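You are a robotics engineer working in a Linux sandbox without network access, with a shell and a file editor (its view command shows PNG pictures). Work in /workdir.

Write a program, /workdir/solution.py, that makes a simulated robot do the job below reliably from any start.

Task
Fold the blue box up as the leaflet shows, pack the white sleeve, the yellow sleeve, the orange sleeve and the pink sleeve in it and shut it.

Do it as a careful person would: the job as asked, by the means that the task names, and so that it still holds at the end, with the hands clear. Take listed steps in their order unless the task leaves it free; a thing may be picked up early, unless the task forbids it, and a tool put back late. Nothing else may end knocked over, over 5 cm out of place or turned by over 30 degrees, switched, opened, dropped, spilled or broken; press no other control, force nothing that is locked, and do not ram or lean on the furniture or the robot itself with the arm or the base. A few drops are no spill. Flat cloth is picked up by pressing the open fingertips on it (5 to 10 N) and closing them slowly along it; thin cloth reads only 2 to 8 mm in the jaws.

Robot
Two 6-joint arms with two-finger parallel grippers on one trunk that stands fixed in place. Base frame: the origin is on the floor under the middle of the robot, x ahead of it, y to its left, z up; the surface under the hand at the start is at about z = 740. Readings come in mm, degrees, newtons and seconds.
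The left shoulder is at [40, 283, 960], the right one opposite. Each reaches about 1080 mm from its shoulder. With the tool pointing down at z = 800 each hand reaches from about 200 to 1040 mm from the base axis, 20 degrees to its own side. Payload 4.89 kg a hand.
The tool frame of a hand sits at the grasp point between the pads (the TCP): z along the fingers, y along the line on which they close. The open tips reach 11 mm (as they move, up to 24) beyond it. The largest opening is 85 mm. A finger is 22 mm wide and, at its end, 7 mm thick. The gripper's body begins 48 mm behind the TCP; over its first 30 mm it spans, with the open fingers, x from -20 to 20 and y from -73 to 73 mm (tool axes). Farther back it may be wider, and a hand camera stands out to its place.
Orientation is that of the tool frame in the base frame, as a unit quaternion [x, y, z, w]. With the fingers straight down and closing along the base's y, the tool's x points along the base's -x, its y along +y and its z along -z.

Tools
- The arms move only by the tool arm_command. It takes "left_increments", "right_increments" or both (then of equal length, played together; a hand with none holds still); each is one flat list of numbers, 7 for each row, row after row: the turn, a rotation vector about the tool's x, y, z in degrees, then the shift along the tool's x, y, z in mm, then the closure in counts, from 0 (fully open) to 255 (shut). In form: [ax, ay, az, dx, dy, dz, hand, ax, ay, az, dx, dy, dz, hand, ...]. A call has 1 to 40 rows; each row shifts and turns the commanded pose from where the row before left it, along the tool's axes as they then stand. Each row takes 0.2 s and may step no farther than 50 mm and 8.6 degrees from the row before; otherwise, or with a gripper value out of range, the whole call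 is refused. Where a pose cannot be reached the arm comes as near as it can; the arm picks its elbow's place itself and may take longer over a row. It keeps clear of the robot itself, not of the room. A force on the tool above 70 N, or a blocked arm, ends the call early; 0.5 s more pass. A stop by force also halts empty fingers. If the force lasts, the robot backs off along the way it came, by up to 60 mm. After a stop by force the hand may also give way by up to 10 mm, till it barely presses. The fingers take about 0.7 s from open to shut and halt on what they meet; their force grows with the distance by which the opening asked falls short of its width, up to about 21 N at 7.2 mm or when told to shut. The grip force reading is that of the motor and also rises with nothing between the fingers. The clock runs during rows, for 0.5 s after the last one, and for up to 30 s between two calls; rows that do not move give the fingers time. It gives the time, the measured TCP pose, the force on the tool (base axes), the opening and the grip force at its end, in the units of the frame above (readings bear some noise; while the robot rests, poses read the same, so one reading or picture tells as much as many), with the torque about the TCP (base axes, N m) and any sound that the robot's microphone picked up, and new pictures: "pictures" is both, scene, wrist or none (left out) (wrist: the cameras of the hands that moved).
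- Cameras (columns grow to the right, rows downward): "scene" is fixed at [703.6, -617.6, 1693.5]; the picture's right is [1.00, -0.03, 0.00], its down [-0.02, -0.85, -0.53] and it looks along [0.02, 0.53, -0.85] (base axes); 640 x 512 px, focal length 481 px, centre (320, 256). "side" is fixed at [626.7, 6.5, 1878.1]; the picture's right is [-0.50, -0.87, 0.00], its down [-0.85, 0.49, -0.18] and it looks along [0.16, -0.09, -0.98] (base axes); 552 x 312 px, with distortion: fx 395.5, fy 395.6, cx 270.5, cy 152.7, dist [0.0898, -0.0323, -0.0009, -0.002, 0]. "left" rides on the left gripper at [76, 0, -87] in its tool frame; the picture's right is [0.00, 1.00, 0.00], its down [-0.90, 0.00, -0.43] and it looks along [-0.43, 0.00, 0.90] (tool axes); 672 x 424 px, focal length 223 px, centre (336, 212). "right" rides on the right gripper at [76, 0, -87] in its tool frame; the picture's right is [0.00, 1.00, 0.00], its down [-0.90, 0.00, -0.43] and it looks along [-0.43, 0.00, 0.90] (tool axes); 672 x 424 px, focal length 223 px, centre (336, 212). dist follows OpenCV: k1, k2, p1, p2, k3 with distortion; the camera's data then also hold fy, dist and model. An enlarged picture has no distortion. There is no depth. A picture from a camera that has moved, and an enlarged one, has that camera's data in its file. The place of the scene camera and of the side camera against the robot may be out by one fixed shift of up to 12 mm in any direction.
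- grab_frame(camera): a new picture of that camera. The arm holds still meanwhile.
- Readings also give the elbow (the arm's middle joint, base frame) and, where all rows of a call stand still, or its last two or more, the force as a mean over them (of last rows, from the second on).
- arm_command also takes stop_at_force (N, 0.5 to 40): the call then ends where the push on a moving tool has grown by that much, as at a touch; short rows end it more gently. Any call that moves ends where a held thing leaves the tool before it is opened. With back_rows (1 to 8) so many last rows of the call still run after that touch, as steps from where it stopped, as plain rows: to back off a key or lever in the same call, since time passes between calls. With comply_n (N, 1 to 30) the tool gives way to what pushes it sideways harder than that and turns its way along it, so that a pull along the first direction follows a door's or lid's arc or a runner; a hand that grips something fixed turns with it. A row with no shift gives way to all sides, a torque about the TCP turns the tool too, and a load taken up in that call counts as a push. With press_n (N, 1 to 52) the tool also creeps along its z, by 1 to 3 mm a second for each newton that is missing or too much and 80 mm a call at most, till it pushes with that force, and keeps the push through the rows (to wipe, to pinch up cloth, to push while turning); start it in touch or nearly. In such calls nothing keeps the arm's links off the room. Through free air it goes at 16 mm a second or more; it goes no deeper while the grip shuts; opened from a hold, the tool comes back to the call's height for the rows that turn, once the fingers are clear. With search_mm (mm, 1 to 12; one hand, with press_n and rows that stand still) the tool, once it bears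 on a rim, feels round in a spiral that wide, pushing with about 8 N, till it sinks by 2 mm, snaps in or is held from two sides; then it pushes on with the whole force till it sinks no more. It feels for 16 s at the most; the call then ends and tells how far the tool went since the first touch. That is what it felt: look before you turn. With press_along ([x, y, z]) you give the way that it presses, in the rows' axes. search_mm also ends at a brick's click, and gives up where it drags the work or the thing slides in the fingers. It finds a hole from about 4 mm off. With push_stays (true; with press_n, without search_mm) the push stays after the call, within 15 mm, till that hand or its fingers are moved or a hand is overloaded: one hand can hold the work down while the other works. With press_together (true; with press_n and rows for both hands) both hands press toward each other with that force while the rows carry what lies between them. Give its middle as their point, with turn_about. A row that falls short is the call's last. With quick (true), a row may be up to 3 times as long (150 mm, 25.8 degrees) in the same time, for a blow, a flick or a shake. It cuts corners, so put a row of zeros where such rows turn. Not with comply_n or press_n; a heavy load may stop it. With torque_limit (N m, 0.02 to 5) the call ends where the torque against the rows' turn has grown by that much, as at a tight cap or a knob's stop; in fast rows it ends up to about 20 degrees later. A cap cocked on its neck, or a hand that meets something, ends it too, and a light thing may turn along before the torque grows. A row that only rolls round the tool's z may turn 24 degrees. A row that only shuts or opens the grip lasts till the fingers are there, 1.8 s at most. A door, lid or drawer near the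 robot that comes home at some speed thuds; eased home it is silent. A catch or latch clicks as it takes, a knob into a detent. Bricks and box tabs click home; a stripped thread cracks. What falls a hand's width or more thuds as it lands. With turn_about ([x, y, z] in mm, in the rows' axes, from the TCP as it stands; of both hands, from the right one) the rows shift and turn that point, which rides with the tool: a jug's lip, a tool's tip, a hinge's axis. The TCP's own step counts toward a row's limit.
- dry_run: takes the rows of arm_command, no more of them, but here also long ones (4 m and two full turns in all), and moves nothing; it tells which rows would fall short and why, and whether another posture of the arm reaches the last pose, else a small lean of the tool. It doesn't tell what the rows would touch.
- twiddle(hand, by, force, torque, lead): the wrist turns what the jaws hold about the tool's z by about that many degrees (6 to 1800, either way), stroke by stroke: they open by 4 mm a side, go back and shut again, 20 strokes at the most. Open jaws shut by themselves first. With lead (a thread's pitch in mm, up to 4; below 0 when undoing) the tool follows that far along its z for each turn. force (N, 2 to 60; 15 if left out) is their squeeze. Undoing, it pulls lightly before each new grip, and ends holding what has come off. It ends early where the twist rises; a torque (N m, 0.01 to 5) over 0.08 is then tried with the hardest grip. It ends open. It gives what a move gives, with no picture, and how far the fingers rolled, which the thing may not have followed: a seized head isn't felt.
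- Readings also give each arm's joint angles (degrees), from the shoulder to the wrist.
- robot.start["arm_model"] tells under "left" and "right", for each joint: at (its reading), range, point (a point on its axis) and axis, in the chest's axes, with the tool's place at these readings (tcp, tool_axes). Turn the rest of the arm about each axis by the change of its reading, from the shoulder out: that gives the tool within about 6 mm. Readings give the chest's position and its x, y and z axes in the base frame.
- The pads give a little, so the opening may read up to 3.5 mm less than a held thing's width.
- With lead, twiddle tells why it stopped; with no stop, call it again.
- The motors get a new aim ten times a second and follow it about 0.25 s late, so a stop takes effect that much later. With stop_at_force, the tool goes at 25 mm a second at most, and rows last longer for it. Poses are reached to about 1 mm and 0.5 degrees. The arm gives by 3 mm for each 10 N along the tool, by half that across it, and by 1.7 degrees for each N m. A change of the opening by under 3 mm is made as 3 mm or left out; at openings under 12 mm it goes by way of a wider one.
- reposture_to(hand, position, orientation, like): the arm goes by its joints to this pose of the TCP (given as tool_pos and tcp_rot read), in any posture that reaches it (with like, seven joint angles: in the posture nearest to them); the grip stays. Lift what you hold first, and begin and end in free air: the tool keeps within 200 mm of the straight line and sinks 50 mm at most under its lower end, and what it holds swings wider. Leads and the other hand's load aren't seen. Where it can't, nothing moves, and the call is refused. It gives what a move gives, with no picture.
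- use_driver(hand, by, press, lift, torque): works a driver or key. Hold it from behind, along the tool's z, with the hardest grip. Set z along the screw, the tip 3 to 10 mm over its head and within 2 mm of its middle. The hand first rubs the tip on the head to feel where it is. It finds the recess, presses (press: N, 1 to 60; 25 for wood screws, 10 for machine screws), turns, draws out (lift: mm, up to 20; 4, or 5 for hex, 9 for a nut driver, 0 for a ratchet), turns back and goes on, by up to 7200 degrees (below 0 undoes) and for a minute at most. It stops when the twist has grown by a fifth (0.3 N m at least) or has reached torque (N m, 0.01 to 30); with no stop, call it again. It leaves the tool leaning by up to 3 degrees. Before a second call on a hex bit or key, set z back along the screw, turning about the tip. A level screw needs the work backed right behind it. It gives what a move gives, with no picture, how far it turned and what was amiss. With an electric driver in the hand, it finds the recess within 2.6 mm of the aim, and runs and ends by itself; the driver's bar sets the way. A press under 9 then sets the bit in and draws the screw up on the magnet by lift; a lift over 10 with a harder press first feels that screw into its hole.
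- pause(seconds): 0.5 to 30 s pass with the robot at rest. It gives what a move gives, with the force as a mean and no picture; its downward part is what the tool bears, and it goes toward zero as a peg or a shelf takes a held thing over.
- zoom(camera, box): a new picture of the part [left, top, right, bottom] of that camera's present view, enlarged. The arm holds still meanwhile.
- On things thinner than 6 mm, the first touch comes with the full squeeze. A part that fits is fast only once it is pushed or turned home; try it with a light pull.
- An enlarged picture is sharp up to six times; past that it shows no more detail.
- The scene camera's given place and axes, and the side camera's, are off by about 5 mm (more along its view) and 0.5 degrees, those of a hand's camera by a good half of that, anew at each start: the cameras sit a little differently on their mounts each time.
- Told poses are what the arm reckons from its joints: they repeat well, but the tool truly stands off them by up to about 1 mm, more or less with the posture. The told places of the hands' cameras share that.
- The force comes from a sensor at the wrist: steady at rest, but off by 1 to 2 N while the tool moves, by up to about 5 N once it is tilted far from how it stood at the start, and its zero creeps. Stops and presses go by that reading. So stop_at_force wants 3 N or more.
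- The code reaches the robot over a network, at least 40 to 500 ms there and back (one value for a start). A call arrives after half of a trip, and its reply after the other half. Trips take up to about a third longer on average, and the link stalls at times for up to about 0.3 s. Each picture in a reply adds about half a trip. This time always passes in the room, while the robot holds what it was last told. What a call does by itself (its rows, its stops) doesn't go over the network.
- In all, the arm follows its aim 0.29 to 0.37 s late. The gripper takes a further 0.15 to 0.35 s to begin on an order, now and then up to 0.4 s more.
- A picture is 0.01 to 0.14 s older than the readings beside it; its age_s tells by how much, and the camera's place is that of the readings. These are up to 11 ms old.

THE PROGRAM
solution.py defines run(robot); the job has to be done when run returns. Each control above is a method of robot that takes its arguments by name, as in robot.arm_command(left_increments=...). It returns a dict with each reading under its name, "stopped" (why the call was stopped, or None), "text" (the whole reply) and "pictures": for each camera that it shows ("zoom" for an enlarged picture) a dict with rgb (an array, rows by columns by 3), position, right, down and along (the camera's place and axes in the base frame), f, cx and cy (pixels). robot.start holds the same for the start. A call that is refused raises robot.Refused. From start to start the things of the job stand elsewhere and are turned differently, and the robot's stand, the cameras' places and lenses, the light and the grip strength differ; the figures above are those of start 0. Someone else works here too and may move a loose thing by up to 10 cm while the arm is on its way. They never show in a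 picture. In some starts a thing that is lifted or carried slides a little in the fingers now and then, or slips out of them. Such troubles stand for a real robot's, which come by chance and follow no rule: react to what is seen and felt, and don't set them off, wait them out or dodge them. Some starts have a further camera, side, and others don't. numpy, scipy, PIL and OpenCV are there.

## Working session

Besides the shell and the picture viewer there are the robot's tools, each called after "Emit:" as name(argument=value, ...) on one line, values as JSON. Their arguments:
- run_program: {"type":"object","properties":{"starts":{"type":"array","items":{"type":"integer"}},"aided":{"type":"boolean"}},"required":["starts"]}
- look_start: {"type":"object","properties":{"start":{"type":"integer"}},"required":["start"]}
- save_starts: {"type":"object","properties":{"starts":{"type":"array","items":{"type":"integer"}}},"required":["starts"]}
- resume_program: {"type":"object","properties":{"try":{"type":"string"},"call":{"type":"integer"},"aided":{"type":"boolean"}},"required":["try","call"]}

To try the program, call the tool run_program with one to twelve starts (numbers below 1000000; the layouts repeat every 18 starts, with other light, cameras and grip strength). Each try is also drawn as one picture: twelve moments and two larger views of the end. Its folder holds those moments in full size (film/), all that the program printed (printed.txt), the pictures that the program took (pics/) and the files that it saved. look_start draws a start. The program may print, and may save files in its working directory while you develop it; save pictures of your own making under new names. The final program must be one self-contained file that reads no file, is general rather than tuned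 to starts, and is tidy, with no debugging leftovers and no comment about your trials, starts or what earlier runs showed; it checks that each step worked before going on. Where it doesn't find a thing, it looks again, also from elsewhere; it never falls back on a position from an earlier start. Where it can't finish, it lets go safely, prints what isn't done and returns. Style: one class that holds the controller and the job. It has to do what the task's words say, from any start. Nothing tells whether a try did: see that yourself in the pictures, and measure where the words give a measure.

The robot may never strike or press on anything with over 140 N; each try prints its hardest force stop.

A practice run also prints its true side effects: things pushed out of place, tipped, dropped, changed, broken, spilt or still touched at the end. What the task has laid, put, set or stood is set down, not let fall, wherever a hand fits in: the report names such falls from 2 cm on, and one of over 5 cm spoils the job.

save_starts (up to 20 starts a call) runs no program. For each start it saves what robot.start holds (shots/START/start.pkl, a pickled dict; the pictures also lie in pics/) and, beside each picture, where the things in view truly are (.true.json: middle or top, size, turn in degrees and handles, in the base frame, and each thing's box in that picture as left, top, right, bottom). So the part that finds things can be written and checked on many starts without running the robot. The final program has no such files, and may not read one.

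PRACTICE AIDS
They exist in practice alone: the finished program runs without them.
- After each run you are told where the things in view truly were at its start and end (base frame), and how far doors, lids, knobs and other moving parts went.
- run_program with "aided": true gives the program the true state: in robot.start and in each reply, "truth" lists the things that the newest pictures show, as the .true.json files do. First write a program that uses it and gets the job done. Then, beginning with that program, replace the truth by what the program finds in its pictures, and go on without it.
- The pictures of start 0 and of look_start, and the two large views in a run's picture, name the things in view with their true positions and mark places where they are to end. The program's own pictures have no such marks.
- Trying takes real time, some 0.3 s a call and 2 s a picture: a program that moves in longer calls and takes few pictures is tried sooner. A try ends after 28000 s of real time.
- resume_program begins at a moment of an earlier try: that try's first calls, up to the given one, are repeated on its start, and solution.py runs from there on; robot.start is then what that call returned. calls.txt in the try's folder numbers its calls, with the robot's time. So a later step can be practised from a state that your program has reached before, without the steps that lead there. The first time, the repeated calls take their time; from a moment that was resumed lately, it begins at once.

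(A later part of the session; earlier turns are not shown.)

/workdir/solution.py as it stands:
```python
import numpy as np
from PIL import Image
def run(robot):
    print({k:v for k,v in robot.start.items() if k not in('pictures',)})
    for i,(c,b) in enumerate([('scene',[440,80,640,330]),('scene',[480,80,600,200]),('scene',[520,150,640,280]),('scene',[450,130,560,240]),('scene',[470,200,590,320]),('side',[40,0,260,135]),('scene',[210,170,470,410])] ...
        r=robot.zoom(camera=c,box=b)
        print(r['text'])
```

View /workdir/dev/top.png

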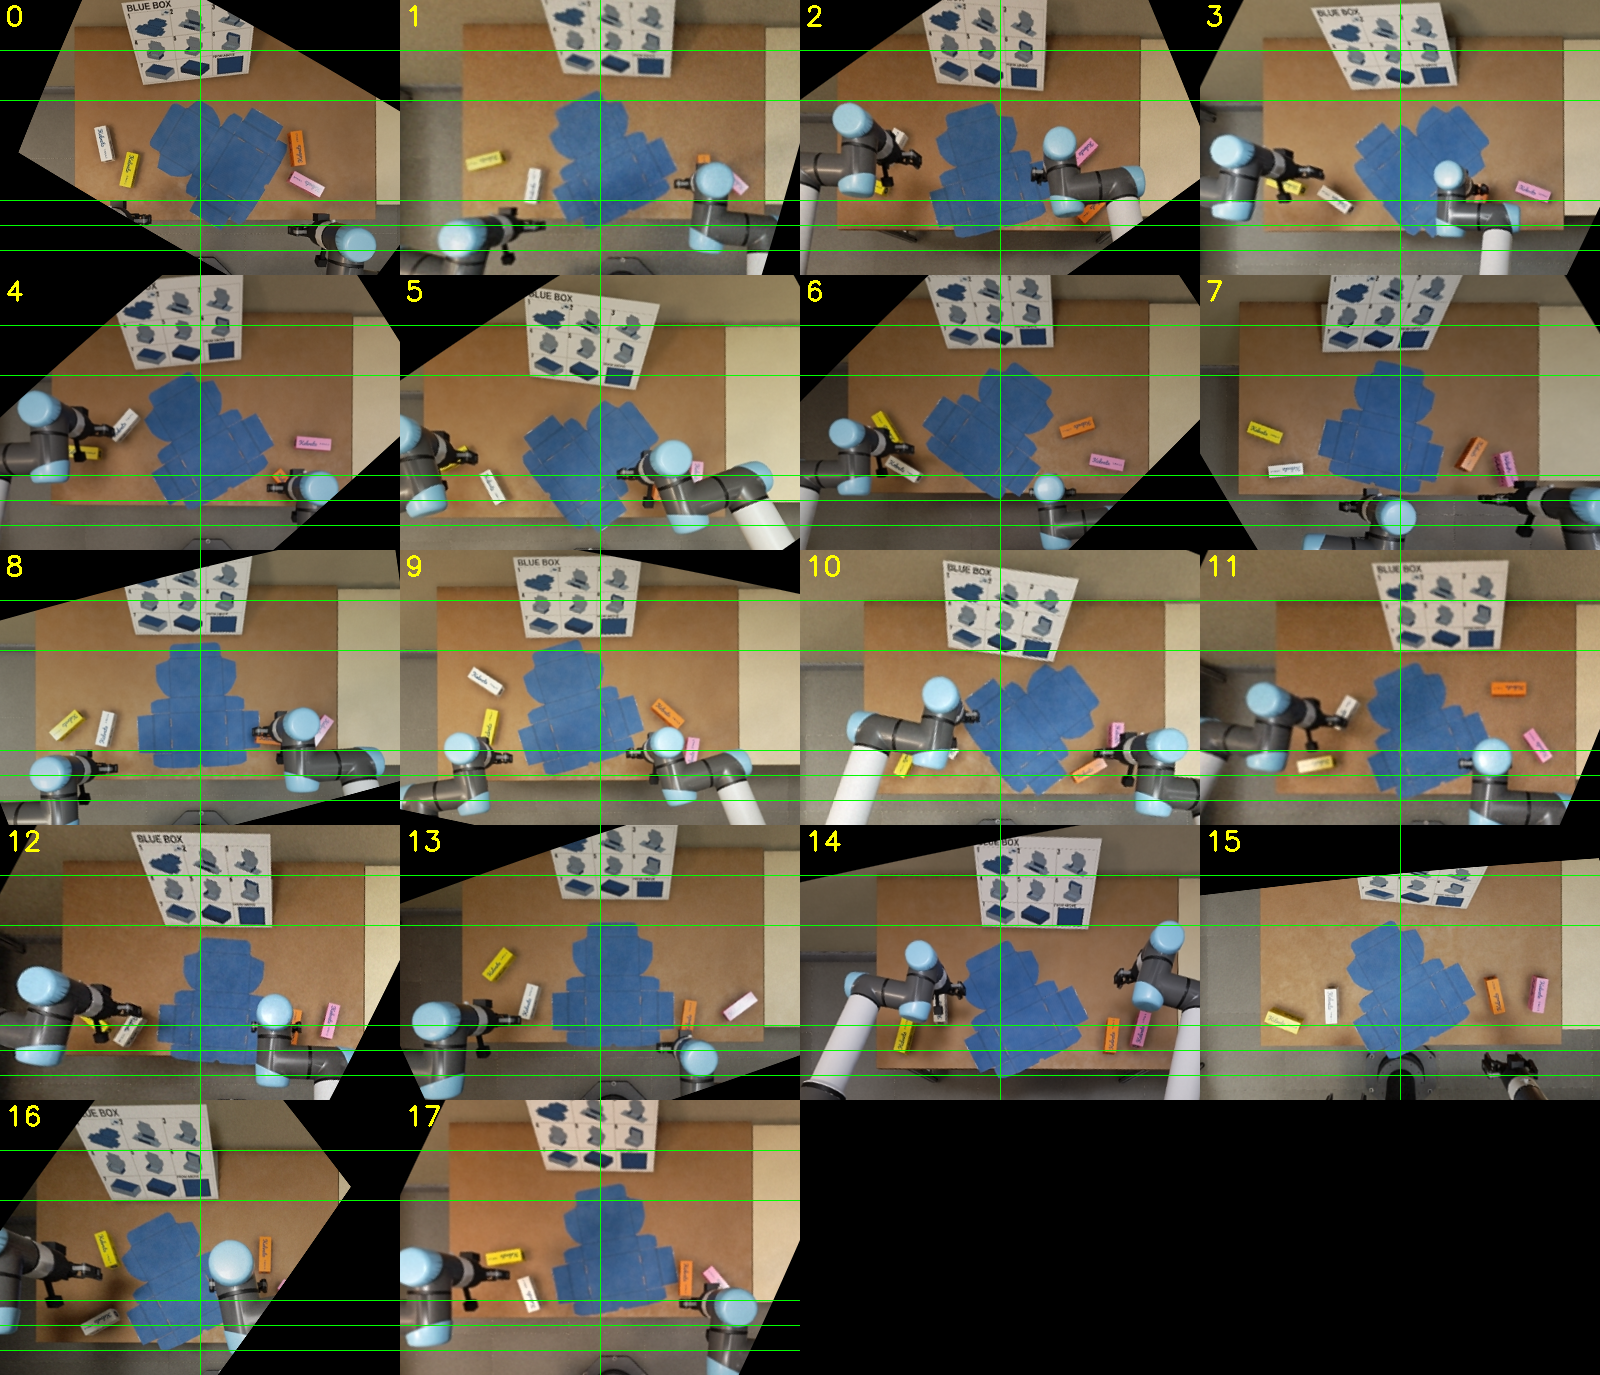

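```bash
cd /workdir; cat > dev/lib.py <<'E'
import numpy as np, json, pickle
from scipy.spatial.transform import Rotation as Rot
np.set_printoptions(precision=1,suppress=True,linewidth=200)
A=lambda *a: np.array(a[0] if len(a)==1 else a,float)
def unit(v): v=A(v); return v/np.linalg.norm(v)
def frame(R,p):
    T=np.eye(4); T[:3,:3]=R; T[:3,3]=p; return T
def rot(axis,deg): return Rot.from_rotvec(unit(axis)*np.radians(deg)).as_matrix()
def aim(z,x):
    z=unit(z); x=A(x); x=unit(x-z*(x@z)); return np.column_stack([x,np.cross(z,x),z])
def reach(w): return np.sqrt(57.5**2-(w/2-5.7)**2)-33
def counts(w): return float(np.clip(round((85-w)/85*230),0,255)) if w>0 else 255.
def tip(p,z=(0,0,-1),x=(-1,0,0),w=0,off=(0,0)):
    R=aim(z,x); return frame(R,A(p)-R@A(off[0],off[1],reach(w)))
class Dev:
    def __init__(s,robot):
        s.r=robot; s.grip={}; s.cmd={}; s.truth={}; s.take(robot.start)
        for h in('left','right'):
            s.cmd[h]=s.pose[h].copy(); w=s.last[h+'_grip_width']; s.grip[h]=0. if w>84 else (255. if w<3 else counts(w))
        s.B=np.eye(4)
    def take(s,r):
        s.last=r; s.pose={h:frame(Rot.from_quat(r[h+'_tcp_rot']).as_matrix(),r[h+'_tool_pos']) for h in('left','right')}
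        if r.get('truth'): s.truth={t['name']:t for t in r['truth']}
        return r
    def box(s):
        b=s.truth['blue box']; s.B=frame(rot((0,0,1),b['yaw']),[*b['centre'][:2],740]); return s.B
    def angles(s,tag=''):
        b=s.truth.get('blue box',{})
        print(tag,'|',b.get('centre'),b.get('yaw'),b.get('tilt'),{''.join(w[0] for w in n.split()[2:]):t['now'] for n,t in s.truth.items() if 'now' in t})
    def look(s,tag='',cam='side'):
        r=s.r.grab_frame(camera=cam)
        if r.get('truth'): s.truth={t['name']:t for t in r['truth']}
        s.angles(tag)
    def say(s,tag,hands=('left','right')):
        Bi=np.linalg.inv(s.B); r=s.last
        print(tag,'t',r['time_s'],*[f"{h[0]} tip {(Bi@s.pose[h]@A(0,0,reach(r[h+'_grip_width']),1))[:3]} F {Bi[:3,:3]@r[h+'_contact_force']} w {r[h+'_grip_width']}" for h in hands],r['stopped'] or '')
    def move(s,left=None,right=None,step=30,turn=7,gl=None,gr=None,wait=0,**kw):
        P={h:(list(p) if isinstance(p,list) else [p]) for h,p in(('left',left),('right',right)) if p is not None}
        for h,g in(('left',gl),('right',gr)):
            if g is not None:
                s.grip[h]=float(g); P.setdefault(h,[s.cmd[h]])
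        n=max(map(len,P.values())); rows={h:[] for h in P}; cur={h:s.cmd[h] for h in P}
        for i in range(n):
            tg={h:P[h][min(i,len(P[h])-1)] for h in P}
            rv={h:Rot.from_matrix(cur[h][:3,:3].T@tg[h][:3,:3]).as_rotvec() for h in P}
            k=int(max(1,*[np.ceil(max(np.linalg.norm(tg[h][:3,3]-cur[h][:3,3])/step,np.degrees(np.linalg.norm(rv[h]))/turn)-1e-6) for h in P]))
            for h in P:
                for j in range(1,k+1):
                    rows[h].append(frame(cur[h][:3,:3]@Rot.from_rotvec(rv[h]*j/k).as_matrix(),cur[h][:3,3]+(tg[h][:3,3]-cur[h][:3,3])*j/k))
            cur=tg
        for h in P: rows[h]+=[rows[h][-1]]*wait
        N=len(rows[h])
        for a in range(0,N,40):
            args={}
            for h in P:
                L=[]; c=s.cmd[h]
                for T in rows[h][a:a+40]:
                    D=np.linalg.inv(c)@T; c=T
                    L+=[*np.degrees(Rot.from_matrix(D[:3,:3]).as_rotvec()),*D[:3,3],s.grip[h]]
                args[h+'_increments']=[float(v) for v in L]; s.cmd[h]=c
            k2=dict(kw)
            if a+40<N: k2.pop('pictures',None)
            r=s.take(s.r.arm_command(**args,**k2))
            if r['stopped'] or 'press_n' in kw:
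                for h in P: s.cmd[h]=s.pose[h].copy()
            if r['stopped']: break
        return r
    def t(s,*a,**k): return s.B@tip(*a,**k)
    def shift(s,h,d):
        T=s.cmd[h].copy(); T[:3,3]+=s.B[:3,:3]@A(d); return T
E
cat > dev/mk.sh <<'E'
#!/bin/bash
cat /workdir/dev/lib.py "$1" > /workdir/solution.py
E
chmod +x dev/mk.sh
cat > dev/e1.py <<'E'
def run(robot):
    s=Dev(robot); s.box(); print(s.B)
    for g in (50,100,150,200,215,225,235,255):
        r=s.move(gl=g,gr=g,wait=3); print(g,r['left_grip_width'],r['left_grip_force'])
    print(r['text'])
    s.move(left=s.t((-60,0,120),(.5,0,-1),(-1,0,0)),right=s.t((300,130,120),x=(0,-1,0)),pictures='both'); s.say('above')
    s.move(left=s.t((-60,0,15),(.5,0,-1),(-1,0,0)),right=s.t((230,130,15),x=(0,-1,0))); s.say('above')
    r=s.move(right=s.shift('right',(0,0,-25)),step=1,stop_at_force=4); s.say('touch'); print(r['text'])
    s.move(right=s.cmd['right'],wait=3); s.say('still')
    s.move(right=s.shift('right',(0,0,-2)),wait=3); s.say('down2')
    s.move(right=s.cmd['right'],wait=3); s.say('still')
    s.move(right=s.cmd['right'],wait=3); s.say('still')
    s.move(right=s.shift('right',(0,0,2)),wait=3); s.say('up2')
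    s.move(right=s.shift('right',(0,0,10)),wait=3); s.say('up10')
    r=s.move(left=s.shift('left',(0,0,-25)),step=1,stop_at_force=4); s.say('touch')
    r=s.move(left=s.cmd['left'],wait=5,press_n=12,push_stays=True); s.say('press'); print(r['text'])
    # pad against the right back ear's end
    s.move(right=s.t((195,100,10),x=(0,-1,0)))
    r=s.move(right=s.shift('right',(0,0,-25)),step=1,stop_at_force=3); s.say('touch')
    s.move(right=s.shift('right',(0,0,.5)),wait=3); s.say('up')
    for i in range(6):
        s.move(right=s.shift('right',(-1,0,0)),wait=2); s.say('in')
    for i in range(5):
        s.move(right=s.shift('right',(-.5-i*.5,0,4)),step=1,wait=2); s.say('up')
    s.look('lift')
    s.r.grab_frame(camera='right')
E
dev/mk.sh dev/e1.py
```

```text
(no output)
```

Emit:
run_program(starts=[8], aided=true)

```text
start 8: the program ran to its end; ended at 71 s after 35 calls; force stops 0; side effects: dozen box is still touched; picture: runs/003_start8/film.png
truly, at the start (base frame, mm): blue box middle [671.0, 0.0, 741.0], turned -87.0 degrees; white sleeve middle [679.0, 360.0, 762.0], turned -13.0 degrees; blue box inside top [675.0, 0.0, 742.0], turned -87.0 degrees; yellow sleeve middle [693.0, 509.0, 762.0], turned 131.0 degrees; orange sleeve middle [642.0, -288.0, 763.0], turned -95.0 degrees; pink sleeve middle [668.0, -463.0, 762.0], turned 145.0 degrees; blue box right inner wall middle [681.0, -210.0, 741.0], turned to -0.0 degrees (shut 90.0, open 0.0); blue box right wall top middle [679.0, -177.0, 741.0], turned to -0.0 degrees (shut 90.0, open 0.0); blue box right outer wall middle [678.0, -144.0, 741.0], turned to 0.0 degrees (shut 90.0, open 0.0); blue box right front ear middle [570.0, -151.0, 741.0], turned to 0.0 degrees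 (shut 90.0, open 0.0); blue box right back ear middle [786.0, -141.0, 741.0], turned to 0.0 degrees (shut 90.0, open 0.0); blue box left inner wall middle [661.0, 211.0, 741.0], turned to 0.0 degrees (shut 90.0, open 0.0); blue box left front ear middle [556.0, 142.0, 741.0], turned to -0.0 degrees (shut 90.0, open 0.0); blue box left wall top middle [663.0, 178.0, 741.0], turned to 0.0 degrees (shut 90.0, open 0.0); blue box left outer wall middle [664.0, 145.0, 741.0], turned to 0.0 degrees (shut 90.0, open 0.0); blue box front wall middle [562.0, -5.0, 741.0], turned to 0.0 degrees (shut 90.0, open 0.0)
truly, at the end (base frame, mm): blue box middle [672.0, -2.0, 741.0], turned -87.0 degrees; white sleeve middle [679.0, 360.0, 762.0], turned -13.0 degrees; blue box inside top [676.0, -2.0, 742.0], turned -87.0 degrees; yellow sleeve middle [693.0, 509.0, 762.0], turned 131.0 degrees; orange sleeve middle [642.0, -289.0, 763.0], turned -95.0 degrees; pink sleeve middle [668.0, -463.0, 762.0], turned 145.0 degrees; blue box right back ear middle [786.0, -143.0, 741.0], turned to -0.0 degrees (shut 90.0, open 0.0); blue box left outer wall middle [665.0, 143.0, 741.0], turned to 0.0 degrees (shut 90.0, open 0.0); blue box right wall top middle [680.0, -179.0, 741.0], turned to -0.0 degrees (shut 90.0, open 0.0); blue box left wall top middle [664.0, 176.0, 741.0], turned to -0.0 degrees (shut 90.0, open 0.0); blue box right inner wall middle [681.0, -212.0, 741.0], turned to -0.0 degrees (shut 90.0, open 0.0); blue box right outer wall middle [678.0, -146.0, 741.0], turned to 0.0 degrees (shut 90.0, open 0.0); blue box front wall middle [563.0, -7.0, 741.0], turned to 0.0 degrees (shut 90.0, open 0.0); blue box back wall middle [781.0, 3.0, 741.0], turned to 0.0 degrees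 (shut 90.0, open 0.0); blue box left front ear middle [557.0, 140.0, 741.0], turned to 0.0 degrees (shut 90.0, open 0.0); blue box left back ear middle [773.0, 150.0, 741.0], turned to 0.0 degrees (shut 90.0, open 0.0)
truly, parts that move: blue box right inner wall turns from 90 (shut) to 0 (open) degrees: -0 at the start, -0 to -0 on the way, -0 at the end; blue box right wall top turns from 90 (shut) to 0 (open) degrees: -0 at the start, -0 to -0 on the way, -0 at the end; blue box right outer wall turns from 90 (shut) to 0 (open) degrees: 0 at the start, 0 to 0 on the way, 0 at the end; blue box right front ear turns from 90 (shut) to 0 (open) degrees: 0 at the start, 0 to 0 on the way, 0 at the end; blue box right back ear turns from 90 (shut) to 0 (open) degrees: 0 at the start, 0 to 0 on the way, -0 at the end; blue box left inner wall turns from 90 (shut) to 0 (open) degrees: 0 at the start, 0 to 0 on the way, -0 at the end; blue box left front ear turns from 90 (shut) to 0 (open) degrees: -0 at the start, -0 to -0 on the way, 0 at the end; blue box left wall top turns from 90 (shut) to 0 (open) degrees: 0 at the start, 0 to 0 on the way, -0 at the end
-1.48, 3.14, 9.15]
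left_still pressing with: 12
left_torque: [0.1, -0.15, 0.05]
left_grip_width: 0.0
left_grip_force: 31.7
left_joint angles: [10.0, 42.1, 0.0, 98.3, 147.0, 64.2, -75.4]
left_elbow: [340.0, 363.1, 1275.0]
right_tool_pos: [812.7, -222.6, 774.3]
right_tcp_rot: [-0.025, 1.0, -0.003, 0.001]
right_contact_force: [-0.3, -0.3, 0.2]
right_mean force: [-0.37, -0.26, 0.17]
right_torque: [0.05, -0.03, -0.01]
right_grip_width: 0.0
right_grip_force: 30.7
right_joint angles: [4.9, 51.8, 0.0, 70.1, 121.9, 90.3, 2.0]
right_elbow: [392.1, -385.0, 1223.0]
left joints allow a turn about the tool's z of: [100.0, -250.0]
chest position: [-0.2, 0.2, 960.0]
chest axes: [[1.0, 0.0, 0.0002], [0.0, 1.0, -0.0001], [-0.0002, 0.0001, 1.0]]
touch t 47.4 l tip [-58.4   0.6   6.4] F [-4.2 -2.5 11.3] w 0.0 r tip [194.8  99.5  -0.1] F [-0.  -0.1  0.9] w 0.0 stopped in row 13 (right hand): the force on the tool changed by as much as was asked; the commanded pose now lies on the row's line, as far along as the tool got
up t 49.1 l tip [-58.4   0.7   6.4] F [-4.2 -2.2 11.1] w 0.0 r tip [194.8  99.6   0.1] F [0.1 0.1 0.9] w 0.0 
in t 50.6 l tip [-58.3   0.7   6.4] F [-4.  -2.2 10.8] w 0.0 r tip [194.  100.1   0.1] F [0.4 0.2 0.7] w 0.0 
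in t 52.1 l tip [-58.3   0.7   6.4] F [-4.  -2.1 10.9] w 0.0 r tip [192.7 100.    1. ] F [0.9 1.  2.3] w 0.0 
in t 53.6 l tip [-58.3   0.7   6.4] F [-3.8 -2.1 10.9] w 0.0 r tip [192.3 100.3   1.1] F [1.3 0.  3.8] w 0.0 
in t 55.2 l tip [-58.3   0.7   6.4] F [-4.  -2.1 10.7] w 0.0 r tip [191.6 100.2   1.5] F [1.9 0.6 3.3] w 0.0 
in t 56.7 l tip [-58.2   0.7   6.5] F [-3.9 -2.  10.8] w 0.0 r tip [190.1 100.    1.5] F [1.9 0.8 2.4] w 0.0 
in t 58.2 l tip [-58.2   0.7   6.5] F [-3.9 -2.1 10.8] w 0.0 r tip [189.1  99.9   1.6] F [2.  1.  3.2] w 0.0 
up t 60.6 l tip [-58.1   0.7   6.5] F [-3.9 -2.3 11.1] w 0.0 r tip [188.4  99.9   4.2] F [ 0.2 -0.  -0.2] w 0.0 
up t 63.0 l tip [-58.1   0.7   6.5] F [-3.6 -2.  10.9] w 0.0 r tip [187.6  99.8   8.1] F [-0.1  0.5  0.5] w 0.0 
up t 65.3 l tip [-58.1   0.7   6.5] F [-3.4 -2.2 10.9] w 0.0 r tip [185.5  99.9  12.1] F [0.  0.2 0.4] w 0.0 
up t 67.6 l tip [-58.    0.8   6.5] F [-3.4 -1.9 11.2] w 0.0 r tip [183.8 100.1  16.1] F [0.3 0.4 0.3] w 0.0 
up t 70.0 l tip [-58.    0.8   6.5] F [-3.4 -2.1 10.8] w 0.0 r tip [181.8 100.   20.5] F [0.3 0.2 0.3] w 0.0 
lift | [672.0, -2.0, 741.0] -87.0 0 {'rbe': -0.0, 'low': 0.0, 'rwt': -0.0, 'lwt': -0.0, 'riw': -0.0, 'row': 0.0, 'fw': 0.0, 'bw': 0.0, 'lfe': 0.0, 'lbe': 0.0}
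```

```bash
cd /workdir; grep -v -E '^(left_|right_|chest|time)' runs/003_start8/printed.txt | head -32 | cut -c1-260; ls runs/003_start8/pics
```

```text
[[  0.1   1.    0.  671. ]
 [ -1.    0.1   0.    0. ]
 [  0.    0.    1.  740. ]
 [  0.    0.    0.    1. ]]
50 68.3 0.1
100 52.5 0.0
150 35.3 0.1
200 18.5 0.0
215 13.2 0.0
225 10.6 0.1
235 7.3 0.1
255 0.0 31.0
left joints allow a turn about the tool's z of: [170.0, -170.0]
right joints allow a turn about the tool's z of: [170.0, -180.0]
above t 20.2 l tip [-60.2  -0.1 119.9] F [ 0.5 -0.3  0.7] w 0.0 r tip [300.4 130.2 119.9] F [ 0.6 -0.3  0.7] w 0.0 
above t 22.5 l tip [-60.5  -0.8  14.5] F [-0.1 -0.7  0.8] w 0.0 r tip [229.9 130.6  15. ] F [ 0.4 -0.3  0.4] w 0.0 
touch t 27.1 l tip [-60.5  -0.6  14.7] F [-0.1 -0.8  0.9] w 0.0 r tip [230.  130.   -0.1] F [-0.4  0.   1.3] w 0.0 stopped in row 19 (right hand): the force on the tool changed by as much as was asked; the commanded pose now lies on the row's line, as far alon
right joints allow a turn about the tool's z of: [170.0, -170.0]
stopped in row 19 (right hand): the force on the tool changed by as much as was asked; the commanded pose now lies on the row's line, as far along as the tool got
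still t 28.8 l tip [-60.4  -0.6  14.7] F [ 0.2 -0.9  0.9] w 0.0 r tip [230.  130.1  -0.1] F [-0.1  0.3  0.7] w 0.0 
down2 t 30.5 l tip [-60.5  -0.7  14.8] F [ 0.  -1.   0.9] w 0.0 r tip [230.  130.1  -0.1] F [ 0.2 -0.7  4.5] w 0.0 
still t 32.2 l tip [-60.5  -0.7  14.8] F [-0.  -0.7  1. ] w 0.0 r tip [230.  130.1  -0.1] F [ 0.  -1.   4.6] w 0.0 
still t 33.9 l tip [-60.5  -0.7  14.8] F [ 0.1 -0.8  0.9] w 0.0 r tip [230.  130.1  -0.1] F [-0.  -0.9  4.5] w 0.0 
up2 t 35.7 l tip [-60.4  -0.6  14.7] F [ 0.2 -0.8  0.7] w 0.0 r tip [230.  130.1  -0.1] F [-0.1 -0.3  1. ] w 0.0 
up10 t 37.4 l tip [-60.4  -0.6  14.7] F [ 0.1 -0.9  0.6] w 0.0 r tip [229.9 130.1  10. ] F [ 0.4 -0.4  0.3] w 0.0 
touch t 40.7 l tip [-60.4  -0.5   6.8] F [ 0.2 -0.   1.1] w 0.0 r tip [229.9 130.    9.9] F [ 0.4 -0.4  0.2] w 0.0 stopped in row 13 (left hand): the force on the tool changed by as much as was asked; the commanded pose now lies on the row's line, as far along
press t 42.8 l tip [-59.    0.2   6.6] F [-3.8 -0.6 10.9] w 0.0 r tip [229.9 129.9  10.1] F [ 0.3 -0.3  0.2] w 0.0 
left joints allow a turn about the tool's z of: [100.0, -250.0]
touch t 47.4 l tip [-58.4   0.6   6.4] F [-4.2 -2.5 11.3] w 0.0 r tip [194.8  99.5  -0.1] F [-0.  -0.1  0.9] w 0.0 stopped in row 13 (right hand): the force on the tool changed by as much as was asked; the commanded pose now lies on the row's line, as far alon
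up t 49.1 l tip [-58.4   0.7   6.4] F [-4.2 -2.2 11.1] w 0.0 r tip [194.8  99.6   0.1] F [0.1 0.1 0.9] w 0.0 
in t 50.6 l tip [-58.3   0.7   6.4] F [-4.  -2.2 10.8] w 0.0 r tip [194.  100.1   0.1] F [0.4 0.2 0.7] w 0.0 
in t 52.1 l tip [-58.3   0.7   6.4] F [-4.  -2.1 10.9] w 0.0 r tip [192.7 100.    1. ] F [0.9 1.  2.3] w 0.0 
000_left.json
000_left.png
000_right.json
000_right.png
000_scene.json
000_scene.png
000_side.json
000_side.png
011_left.json
011_left.png
011_right.json
011_right.png
011_scene.json
011_scene.png
044_side.json
044_side.png
045_right.json
045_right.png
```

View /workdir/runs/003_start8/film.png

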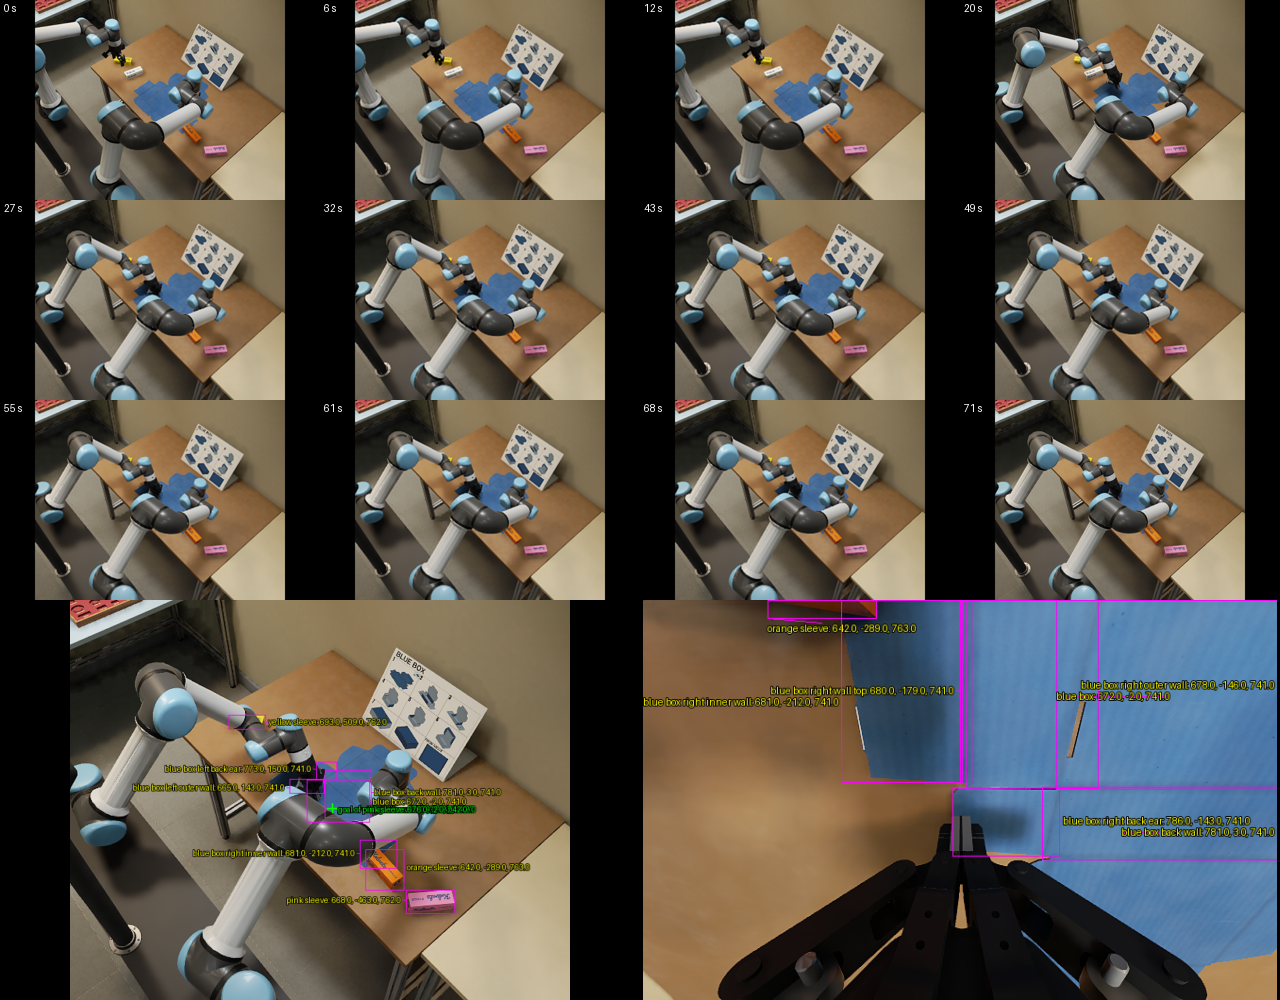

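```bash
cd /workdir; sed -i 's|^def counts.*|def counts(w): return float(np.clip(round((85.2-w)/85.2*255),0,255))|' dev/lib.py
cat > dev/e2.py <<'E'
def run(robot):
    s=Dev(robot); s.box()
    s.move(left=s.t((-60,0,120),(.5,0,-1),(-1,0,0)),right=s.t((230,110,120),x=(1,0,0)),gl=255,gr=255)
    s.move(left=s.t((-60,0,12),(.5,0,-1),(-1,0,0)))
    s.move(left=s.shift('left',(0,0,-25)),step=1,stop_at_force=4)
    s.move(left=s.shift('left',(0,0,-7)))
    s.say('hold')
    def trial(tag,z,x,w,off):
        s.move(right=s.t((192,102,40),z,x,w,off),gr=counts(w))
        s.move(right=s.t((192,102,12),z,x,w,off))
        s.move(right=s.shift('right',(0,0,-25)),step=1,stop_at_force=3)
        s.move(right=s.shift('right',(0,0,-.5)),wait=1)
        def z_(): return np.round(np.r_[(np.linalg.inv(s.B)@s.pose['right']@A(*off,reach(w),1))[[0,2]],(s.B[:3,:3].T@s.last['right_contact_force'])[[0,2]]],1)
        L=[z_()]
        for i in range(5):
            s.move(right=s.shift('right',(-2.4,0,0)),step=.6,wait=1); L.append(z_())
        for i in range(3):
            s.move(right=s.shift('right',(-.5-i*.7,0,5)),step=1,wait=1); L.append(z_())
        print(tag,*L); s.look(tag)
        s.move(right=s.shift('right',(15,0,0))); s.move(right=s.shift('right',(0,0,30)))
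    for a in (-5,0):
        trial(f'side{a}',(-np.tan(np.radians(a)),0,-1),(1,0,0),0,(-11,0))
    for a in (0,10,25,45):
        trial(f'inner{a}',(-np.tan(np.radians(a)),0,-1),(0,-1,0),40,(0,-20))
E
dev/mk.sh dev/e2.py
```

```text
(no output)
```

Emit:
run_program(starts=[12], aided=true)

```text
start 12: the program ran to its end; ended at 169 s after 94 calls; force stops 0; side effects: dozen box is still touched; picture: runs/004_start12/film.png
truly, at the start (base frame, mm): blue box middle [593.0, -77.0, 741.0], turned -94.0 degrees; white sleeve middle [578.0, 262.0, 762.0], turned 146.0 degrees; blue box inside top [597.0, -77.0, 742.0], turned -94.0 degrees; yellow sleeve middle [616.0, 400.0, 762.0], turned 50.0 degrees; orange sleeve middle [591.0, -369.0, 762.0], turned -10.0 degrees; pink sleeve middle [614.0, -510.0, 762.0], turned 166.0 degrees; blue box right inner wall middle [579.0, -287.0, 741.0], turned to 0.0 degrees (shut 90.0, open 0.0); blue box right wall top middle [581.0, -254.0, 741.0], turned to 0.0 degrees (shut 90.0, open 0.0); blue box right outer wall middle [583.0, -221.0, 741.0], turned to 0.0 degrees (shut 90.0, open 0.0); blue box right front ear middle [475.0, -216.0, 741.0], turned to 0.0 degrees (shut 90.0, open 0.0); blue box left inner wall middle [607.0, 133.0, 741.0], turned to 0.0 degrees (shut 90.0, open 0.0); blue box left wall top middle [605.0, 100.0, 741.0], turned to 0.0 degrees (shut 90.0, open 0.0); blue box left outer wall middle [603.0, 67.0, 741.0], turned to 0.0 degrees (shut 90.0, open 0.0); blue box right back ear middle [691.0, -231.0, 741.0], turned to 0.0 degrees (shut 90.0, open 0.0); blue box left front ear middle [495.0, 77.0, 741.0], turned to -0.0 degrees (shut 90.0, open 0.0); blue box left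 back ear middle [711.0, 62.0, 741.0], turned to 0.0 degrees (shut 90.0, open 0.0)
truly, at the end (base frame, mm): blue box middle [594.0, -69.0, 741.0], turned -94.0 degrees; white sleeve middle [578.0, 262.0, 762.0], turned 146.0 degrees; blue box inside top [598.0, -69.0, 742.0], turned -94.0 degrees; yellow sleeve middle [616.0, 400.0, 762.0], turned 50.0 degrees; orange sleeve middle [591.0, -369.0, 762.0], turned -10.0 degrees; pink sleeve middle [614.0, -510.0, 762.0], turned 166.0 degrees; blue box left outer wall middle [603.0, 75.0, 741.0], turned to 0.0 degrees (shut 90.0, open 0.0); blue box right back ear middle [693.0, -222.0, 741.0], turned to 0.0 degrees (shut 90.0, open 0.0); blue box left wall top middle [605.0, 108.0, 741.0], turned to -0.0 degrees (shut 90.0, open 0.0); blue box right inner wall middle [581.0, -279.0, 741.0], turned to 0.0 degrees (shut 90.0, open 0.0); blue box right wall top middle [583.0, -246.0, 741.0], turned to -0.0 degrees (shut 90.0, open 0.0); blue box front wall middle [485.0, -62.0, 741.0], turned to 0.0 degrees (shut 90.0, open 0.0); blue box back wall middle [703.0, -76.0, 741.0], turned to 0.0 degrees (shut 90.0, open 0.0); blue box right outer wall middle [585.0, -213.0, 741.0], turned to 0.0 degrees (shut 90.0, open 0.0); blue box left front ear middle [495.0, 84.0, 741.0], turned to 0.0 degrees (shut 90.0, open 0.0); blue box left back ear middle [711.0, 71.0, 741.0], turned to 0.0 degrees (shut 90.0, open 0.0)
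truly, parts that move: blue box right inner wall turns from 90 (shut) to 0 (open) degrees: 0 at the start, 0 to 0 on the way, 0 at the end; blue box right wall top turns from 90 (shut) to 0 (open) degrees: 0 at the start, 0 to 0 on the way, -0 at the end; blue box right outer wall turns from 90 (shut) to 0 (open) degrees: 0 at the start, 0 to 0 on the way, 0 at the end; blue box right front ear turns from 90 (shut) to 0 (open) degrees: 0 at the start, 0 to 0 on the way, 0 at the end; blue box left inner wall turns from 90 (shut) to 0 (open) degrees: 0 at the start, 0 to 0 on the way, -0 at the end; blue box left wall top turns from 90 (shut) to 0 (open) degrees: 0 at the start, 0 to 0 on the way, -0 at the end; blue box left outer wall turns from 90 (shut) to 0 (open) degrees: 0 at the start, 0 to 0 on the way, 0 at the end; blue box right back ear turns from 90 (shut) to 0 (open) degrees: 0 at the start, 0 to 0.9 on the way, 0 at the end
 [ 0.1 -2.7 16.4] w 0.0 r tip [229.9 109.6 120.3] F [-0.3 -0.2 -0.4] w 0.0 
side-5 [191.8  -0.7  -0.4   2.7] [190.2  -0.5   1.4   2.6] [186.9  -0.3  -0.   -0.2] [185.   -0.5   0.3  -0.1] [182.6  -0.4   0.6   0.3] [180.   -0.1   0.6   0.1] [179.2   4.8  -0.   -0.3] [178.3   9.4   0.1   0.3] [176.9  14.8  -0.1  -0.3]
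side-5 | [593.0, -72.0, 741.0] -94.0 0 {'rbe': 0.8, 'low': 0.0, 'rwt': -0.0, 'riw': -0.0, 'lwt': -0.0, 'row': 0.0, 'bw': 0.0, 'fw': 0.0, 'lbe': 0.0, 'lfe': 0.0}
side0 [192.7  -0.3   0.1   1. ] [190.5  -0.4   1.7   3.3] [188.   -0.4   1.7   3.2] [185.9  -0.6   1.8   4. ] [183.8  -0.5   2.5   3.2] [181.2  -0.5   2.1   2.9] [180.    3.3  -0.2   0.3] [178.5   8.8  -0.2  -0.4] [177.3  13.3   0.1  -0.1]
side0 | [593.0, -72.0, 741.0] -94.0 0 {'rbe': 0.8, 'low': 0.0, 'rwt': -0.0, 'riw': 0.0, 'lwt': -0.0, 'row': -0.0, 'bw': -0.0, 'fw': 0.0, 'lbe': 0.0, 'lfe': 0.0}
inner0 [192.2   1.8   0.2   0.4] [190.    1.7   1.4   2.8] [187.4   1.5   1.2   3.1] [185.    1.4   1.4   2.4] [182.3   1.7   0.7   1.1] [180.6   1.5   1.    2.7] [179.7   5.5   0.    0. ] [178.5  10.6   0.   -0.4] [176.6  15.5   0.3  -0.1]
inner0 | [594.0, -69.0, 741.0] -94.0 0 {'rbe': 0.0, 'low': 0.0, 'rwt': -0.0, 'row': 0.0, 'riw': -0.0, 'lwt': -0.0, 'bw': -0.0, 'fw': -0.0, 'rlw': 0.0, 'lbe': 0.0}
inner10 [191.9   0.4   0.3   0.7] [189.6   0.4   0.4   0.7] [187.    0.8   0.4  -0.3] [185.3   0.6   0.4  -0.1] [182.5   0.5   0.1   0.3] [180.3   0.5   0.2   0.2] [179.6   4.8   0.4  -0.4] [178.3   9.6   0.2  -0.4] [176.3  15.4   0.3  -0.1]
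inner10 | [594.0, -69.0, 741.0] -93.0 0 {'rbe': 0.0, 'low': 0.0, 'rwt': -0.0, 'row': -0.0, 'riw': 0.0, 'lwt': -0.0, 'fw': -0.0, 'bw': -0.0, 'rlw': 0.0, 'lbe': 0.0}
inner25 [192.5   1.9   0.3   0.5] [190.2   1.8   2.    2.9] [187.8   1.6   3.    3.3] [185.5   1.7   2.6   3.4] [183.1   1.8   2.3   3.1] [181.4   1.9   3.6   5.8] [180.1   4.5   0.4   0. ] [178.7  10.2   0.4   0.5] [177.4  14.4   0.8   0.3]
inner25 | [594.0, -69.0, 741.0] -94.0 0 {'rbe': 0.0, 'low': 0.0, 'rwt': -0.0, 'riw': 0.0, 'row': -0.0, 'lwt': -0.0, 'fw': -0.0, 'bw': -0.0, 'rlw': 0.0, 'lfe': 0.0}
inner45 [192.4   3.6   0.5   0.3] [190.7   3.6   2.1   3. ] [188.7   3.8   2.2   3.5] [186.2   3.5   2.1   3.5] [183.5   3.5   2.5   3.3] [181.9   3.6   1.6   3.2] [180.6   7.7   0.1   0.4] [179.3  12.5  -0.1  -0.3] [177.1  17.7   0.4   0.7]
inner45 | [594.0, -69.0, 741.0] -94.0 0 {'rbe': 0.0, 'low': 0.0, 'rwt': -0.0, 'riw': 0.0, 'lwt': -0.0, 'row': 0.0, 'fw': -0.0, 'bw': -0.0, 'lfe': 0.0, 'lbe': 0.0}
```

```bash
cd /workdir; cat > dev/e3.py <<'E'
def run(robot):
    s=Dev(robot); s.box()
    s.move(left=s.t((-60,40,120),(.3,0,-1),(-1,0,0),85),right=s.t((230,110,120),x=(1,0,0)),gl=0,gr=255)
    s.move(left=s.t((-60,40,12),(.3,0,-1),(-1,0,0),85))
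    s.move(left=s.shift('left',(0,0,-25)),step=1,stop_at_force=4)
    s.move(left=s.shift('left',(0,0,-7)))
    s.say('hold'); s.look('hold')
    def trial(tag,z,x,w,off,v=102):
        s.box()
        s.move(right=s.t((191,v,40),z,x,w,off),gr=counts(w))
        s.move(right=s.t((191,v,12),z,x,w,off))
        s.move(right=s.shift('right',(0,0,-25)),step=1,stop_at_force=3)
        def z_(): return np.round(np.r_[(np.linalg.inv(s.B)@s.pose['right']@A(*off,reach(w),1))[[0,2]],(s.B[:3,:3].T@s.last['right_contact_force'])[[0,2]],s.truth['blue box']['centre'][1],s.truth.get('blue box right back ear',{'now':-9})['now']],1)
        L=[z_()]
        for i in range(5):
            s.move(right=s.shift('right',(-2,0,0)),step=.6,wait=1); L.append(z_())
        for i in range(3):
            s.move(right=s.shift('right',(-.5-i*.7,0,4)),step=1,wait=1); L.append(z_())
        print(tag,*L)
        s.move(right=s.shift('right',(15,0,0))); s.move(right=s.shift('right',(0,0,30)))
    for a in (-10,-4,0,4):
        trial(f'side{a}',(-np.tan(np.radians(a)),0,-1),(1,0,0),0,(-11,0))
    for a in (5,):
        trial(f'inner{a}',(-np.tan(np.radians(a)),0,-1),(0,-1,0),40,(0,-20))
E
dev/mk.sh dev/e3.py
```

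```text
(no output)
```

Emit:
run_program(starts=[12], aided=true)

```text
start 12: the program ran to its end; ended at 133 s after 70 calls; force stops 0; side effects: dozen box is still touched; dozen box back is still touched; picture: runs/005_start12/film.png
truly, at the start (base frame, mm): blue box middle [593.0, -77.0, 741.0], turned -94.0 degrees; white sleeve middle [578.0, 262.0, 762.0], turned 146.0 degrees; blue box inside top [597.0, -77.0, 742.0], turned -94.0 degrees; yellow sleeve middle [616.0, 400.0, 762.0], turned 50.0 degrees; orange sleeve middle [591.0, -369.0, 762.0], turned -10.0 degrees; pink sleeve middle [614.0, -510.0, 762.0], turned 166.0 degrees; blue box right inner wall middle [579.0, -287.0, 741.0], turned to 0.0 degrees (shut 90.0, open 0.0); blue box right wall top middle [581.0, -254.0, 741.0], turned to 0.0 degrees (shut 90.0, open 0.0); blue box right outer wall middle [583.0, -221.0, 741.0], turned to 0.0 degrees (shut 90.0, open 0.0); blue box right front ear middle [475.0, -216.0, 741.0], turned to 0.0 degrees (shut 90.0, open 0.0); blue box left inner wall middle [607.0, 133.0, 741.0], turned to 0.0 degrees (shut 90.0, open 0.0); blue box left wall top middle [605.0, 100.0, 741.0], turned to 0.0 degrees (shut 90.0, open 0.0); blue box left outer wall middle [603.0, 67.0, 741.0], turned to 0.0 degrees (shut 90.0, open 0.0); blue box right back ear middle [691.0, -231.0, 741.0], turned to 0.0 degrees (shut 90.0, open 0.0); blue box left front ear middle [495.0, 77.0, 741.0], turned to -0.0 degrees (shut 90.0, open 0.0); blue box left back ear middle [711.0, 62.0, 741.0], turned to 0.0 degrees (shut 90.0, open 0.0)
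truly, at the end (base frame, mm): blue box middle [592.0, -57.0, 741.0], turned -93.0 degrees; white sleeve middle [578.0, 262.0, 762.0], turned 146.0 degrees; blue box inside top [596.0, -57.0, 742.0], turned -93.0 degrees; yellow sleeve middle [616.0, 400.0, 762.0], turned 50.0 degrees; orange sleeve middle [591.0, -369.0, 762.0], turned -10.0 degrees; pink sleeve middle [614.0, -510.0, 762.0], turned 166.0 degrees; blue box right back ear middle [694.0, -208.0, 742.0], turned to 1.1 degrees (shut 90.0, open 0.0); blue box back wall middle [702.0, -62.0, 741.0], turned to 0.0 degrees (shut 90.0, open 0.0); blue box left outer wall middle [599.0, 87.0, 741.0], turned to 0.0 degrees (shut 90.0, open 0.0); blue box right wall top middle [585.0, -234.0, 741.0], turned to -0.0 degrees (shut 90.0, open 0.0); blue box left back ear middle [707.0, 85.0, 741.0], turned to 0.0 degrees (shut 90.0, open 0.0); blue box right inner wall middle [583.0, -267.0, 741.0], turned to 0.0 degrees (shut 90.0, open 0.0); blue box right outer wall middle [586.0, -201.0, 741.0], turned to 0.0 degrees (shut 90.0, open 0.0); blue box left wall top middle [600.0, 121.0, 741.0], turned to -0.0 degrees (shut 90.0, open 0.0); blue box right lid wing middle [808.0, -195.0, 741.0], turned to 0.0 degrees (shut 90.0, open 0.0); blue box front wall middle [483.0, -52.0, 741.0], turned to -0.0 degrees (shut 90.0, open 0.0)
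truly, parts that move: blue box right inner wall turns from 90 (shut) to 0 (open) degrees: 0 at the start, 0 to 0 on the way, 0 at the end; blue box right wall top turns from 90 (shut) to 0 (open) degrees: 0 at the start, 0 to 0 on the way, -0 at the end; blue box right outer wall turns from 90 (shut) to 0 (open) degrees: 0 at the start, 0 to 0 on the way, 0 at the end; blue box right front ear turns from 90 (shut) to 0 (open) degrees: 0 at the start, 0 to 0 on the way, 0 at the end; blue box left inner wall turns from 90 (shut) to 0 (open) degrees: 0 at the start, 0 to 0 on the way, -0 at the end; blue box left wall top turns from 90 (shut) to 0 (open) degrees: 0 at the start, 0 to 0 on the way, -0 at the end; blue box left outer wall turns from 90 (shut) to 0 (open) degrees: 0 at the start, 0 to 0 on the way, 0 at the end; blue box right back ear turns from 90 (shut) to 0 (open) degrees: 0 at the start, 0 to 1.6 on the way, 1.1 at the end
hold t 9.3 l tip [-60.6  39.3   4.5] F [-2.5 -1.9 15.4] w 85.6 r tip [229.7 109.8 120. ] F [-0.1 -0.1  0.1] w 0.0 
hold | [593.0, -77.0, 741.0] -94.0 0 {'low': 0.0, 'bw': 0.0, 'lbe': 0.0, 'lwt': -0.0, 'liw': -0.0, 'fw': 0.0, 'rbe': 0.0, 'lfe': 0.0, 'riw': -0.0, 'rwt': -0.0}
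side-10 [189.9  -0.6  -0.4   0.3 -77.    0. ] [188.1  -0.3  -0.4  -0.3 -77.    0. ] [185.7  -0.1  -0.1  -0.3 -77.    0. ] [184.5  -0.1   0.6   0.1 -76.   -0. ] [182.6  -0.2   1.6   0.5 -75.    0.1] [180.5  -0.1   1.    0.1 -72.    0. ] [179.7   3.1  -0.5  -0.5 -72.    1. ] [178.3   7.2  -0.3   0.3 -72.    1. ] [176.8  11.4  -0.1  -0.9 -72.    1. ]
side-4 [190.5  -0.4  -0.4   0.6 -72.    1. ] [189.   -0.5  -0.2   0.1 -72.    1. ] [187.   -0.2  -0.3   0.2 -72.    1. ] [184.9  -0.6   2.    2.6 -72.    1. ] [183.1  -0.4   2.2   2.7 -70.    0.7] [181.6  -0.5   2.3   3.  -69.    0.6] [180.6   2.4  -0.2   0.1 -68.    1. ] [179.3   6.6   0.   -0.3 -68.    1. ] [176.9  10.2  -0.1  -0.1 -68.    1. ]
side0 [191.9  -0.3   0.    0.3 -68.    1. ] [189.2  -0.2   0.    0.6 -68.    1. ] [187.9  -0.1   0.    0.3 -68.    1. ] [185.8  -0.3   0.6  -0.2 -68.    0.8] [183.4  -0.2   0.7   0.4 -66.    0.6] [181.9  -0.2   0.8   0.  -64.    0.5] [181.1   3.3   0.6  -0.6 -64.    1.2] [179.8   7.5  -0.2  -0.2 -64.    1.2] [178.3  11.7   0.4  -0.2 -64.    1.2]
side4 [190.9   1.1   0.    1.1 -64.    1.2] [189.4   1.    0.3   0.2 -64.    1.2] [187.3   1.1   0.1   0.  -64.    1.2] [185.1   1.1  -0.1   0.3 -64.    1.2] [183.9   1.    0.5   0.  -63.    1. ] [181.2   1.9   0.8  -0.2 -60.    1.1] [180.3   6.    0.1  -0.3 -60.    1.1] [179.    9.9   0.   -0.5 -60.    1.1] [178.1  13.9   0.3  -0.4 -60.    1.1]
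inner5 [191.1   0.1   0.3   0.4 -60.    1.1] [189.6   0.    0.7   0.8 -60.    1.1] [187.7  -0.1   0.5  -0.3 -60.    1.1] [185.5  -0.1   0.7  -0.1 -60.    1.1] [184.    0.2   0.9  -0.1 -60.    1. ] [181.9   1.    0.4  -0.5 -58.    1.6] [180.5   4.7   0.5   0.3 -57.    1.1] [179.2   8.6   0.2   0.1 -57.    1.1] [177.7  12.9   0.3  -0.6 -57.    1.1]
```

```bash
cd /workdir; cat > dev/e4.py <<'E'
def run(robot):
    s=Dev(robot); s.box()
    al=np.radians(45); z=A(0,np.sin(al),-np.cos(al)); u0=45
    def P(th,d=15,gap=0):
        t=np.radians(th); w=A(0,-np.cos(t),np.sin(t)); n=A(0,-np.sin(t),-np.cos(t)); H=A(u0,-78.3,.75)
        p=H+62*w+d*z if th<45 else H+(62-d)*w
        return s.t(p+n*(.75+gap),z,(0,-1,0),0,(-11,0))
    s.move(left=s.t((-60,30,120),(.5,-.2,-1),(-1,0,0),85),right=s.t((u0,-200,100),z,(0,-1,0)),gl=0,gr=255)
    s.move(left=s.t((-60,30,14),(.5,0,-1),(-1,0,0),85),right=s.t((u0,-170,-20),z,(0,-1,0)))
    s.move(left=s.shift('left',(0,0,-25)),step=1,stop_at_force=4)
    s.move(left=s.shift('left',(0,0,-7)))
    s.say('hold'); s.look('hold')
    s.move(right=P(-3))
    def st(tag):
        print(tag,s.truth['blue box front wall']['now'] if 'blue box front wall' in s.truth else None,s.truth['blue box']['centre'],s.truth['blue box']['yaw'],s.B[:3,:3].T@s.last['right_mean force'])
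    cur=-3
    for top in (15,30,60,90,120,150):
        s.move(right=[P(t) for t in np.linspace(cur,top,int((top-cur)/6)+2)],wait=4); st(f'to {top}')
        cur=max(-3,top-90)
        s.move(right=[P(t) for t in np.linspace(top,cur,int((top-cur)/6)+2)],wait=4); st('   back')
        s.take(s.r.pause(seconds=5)); st('   5s')
    s.take(s.r.pause(seconds=30)); st('   30s')
    s.r.grab_frame(camera='scene')
E
dev/mk.sh dev/e4.py
```

```text
(no output)
```

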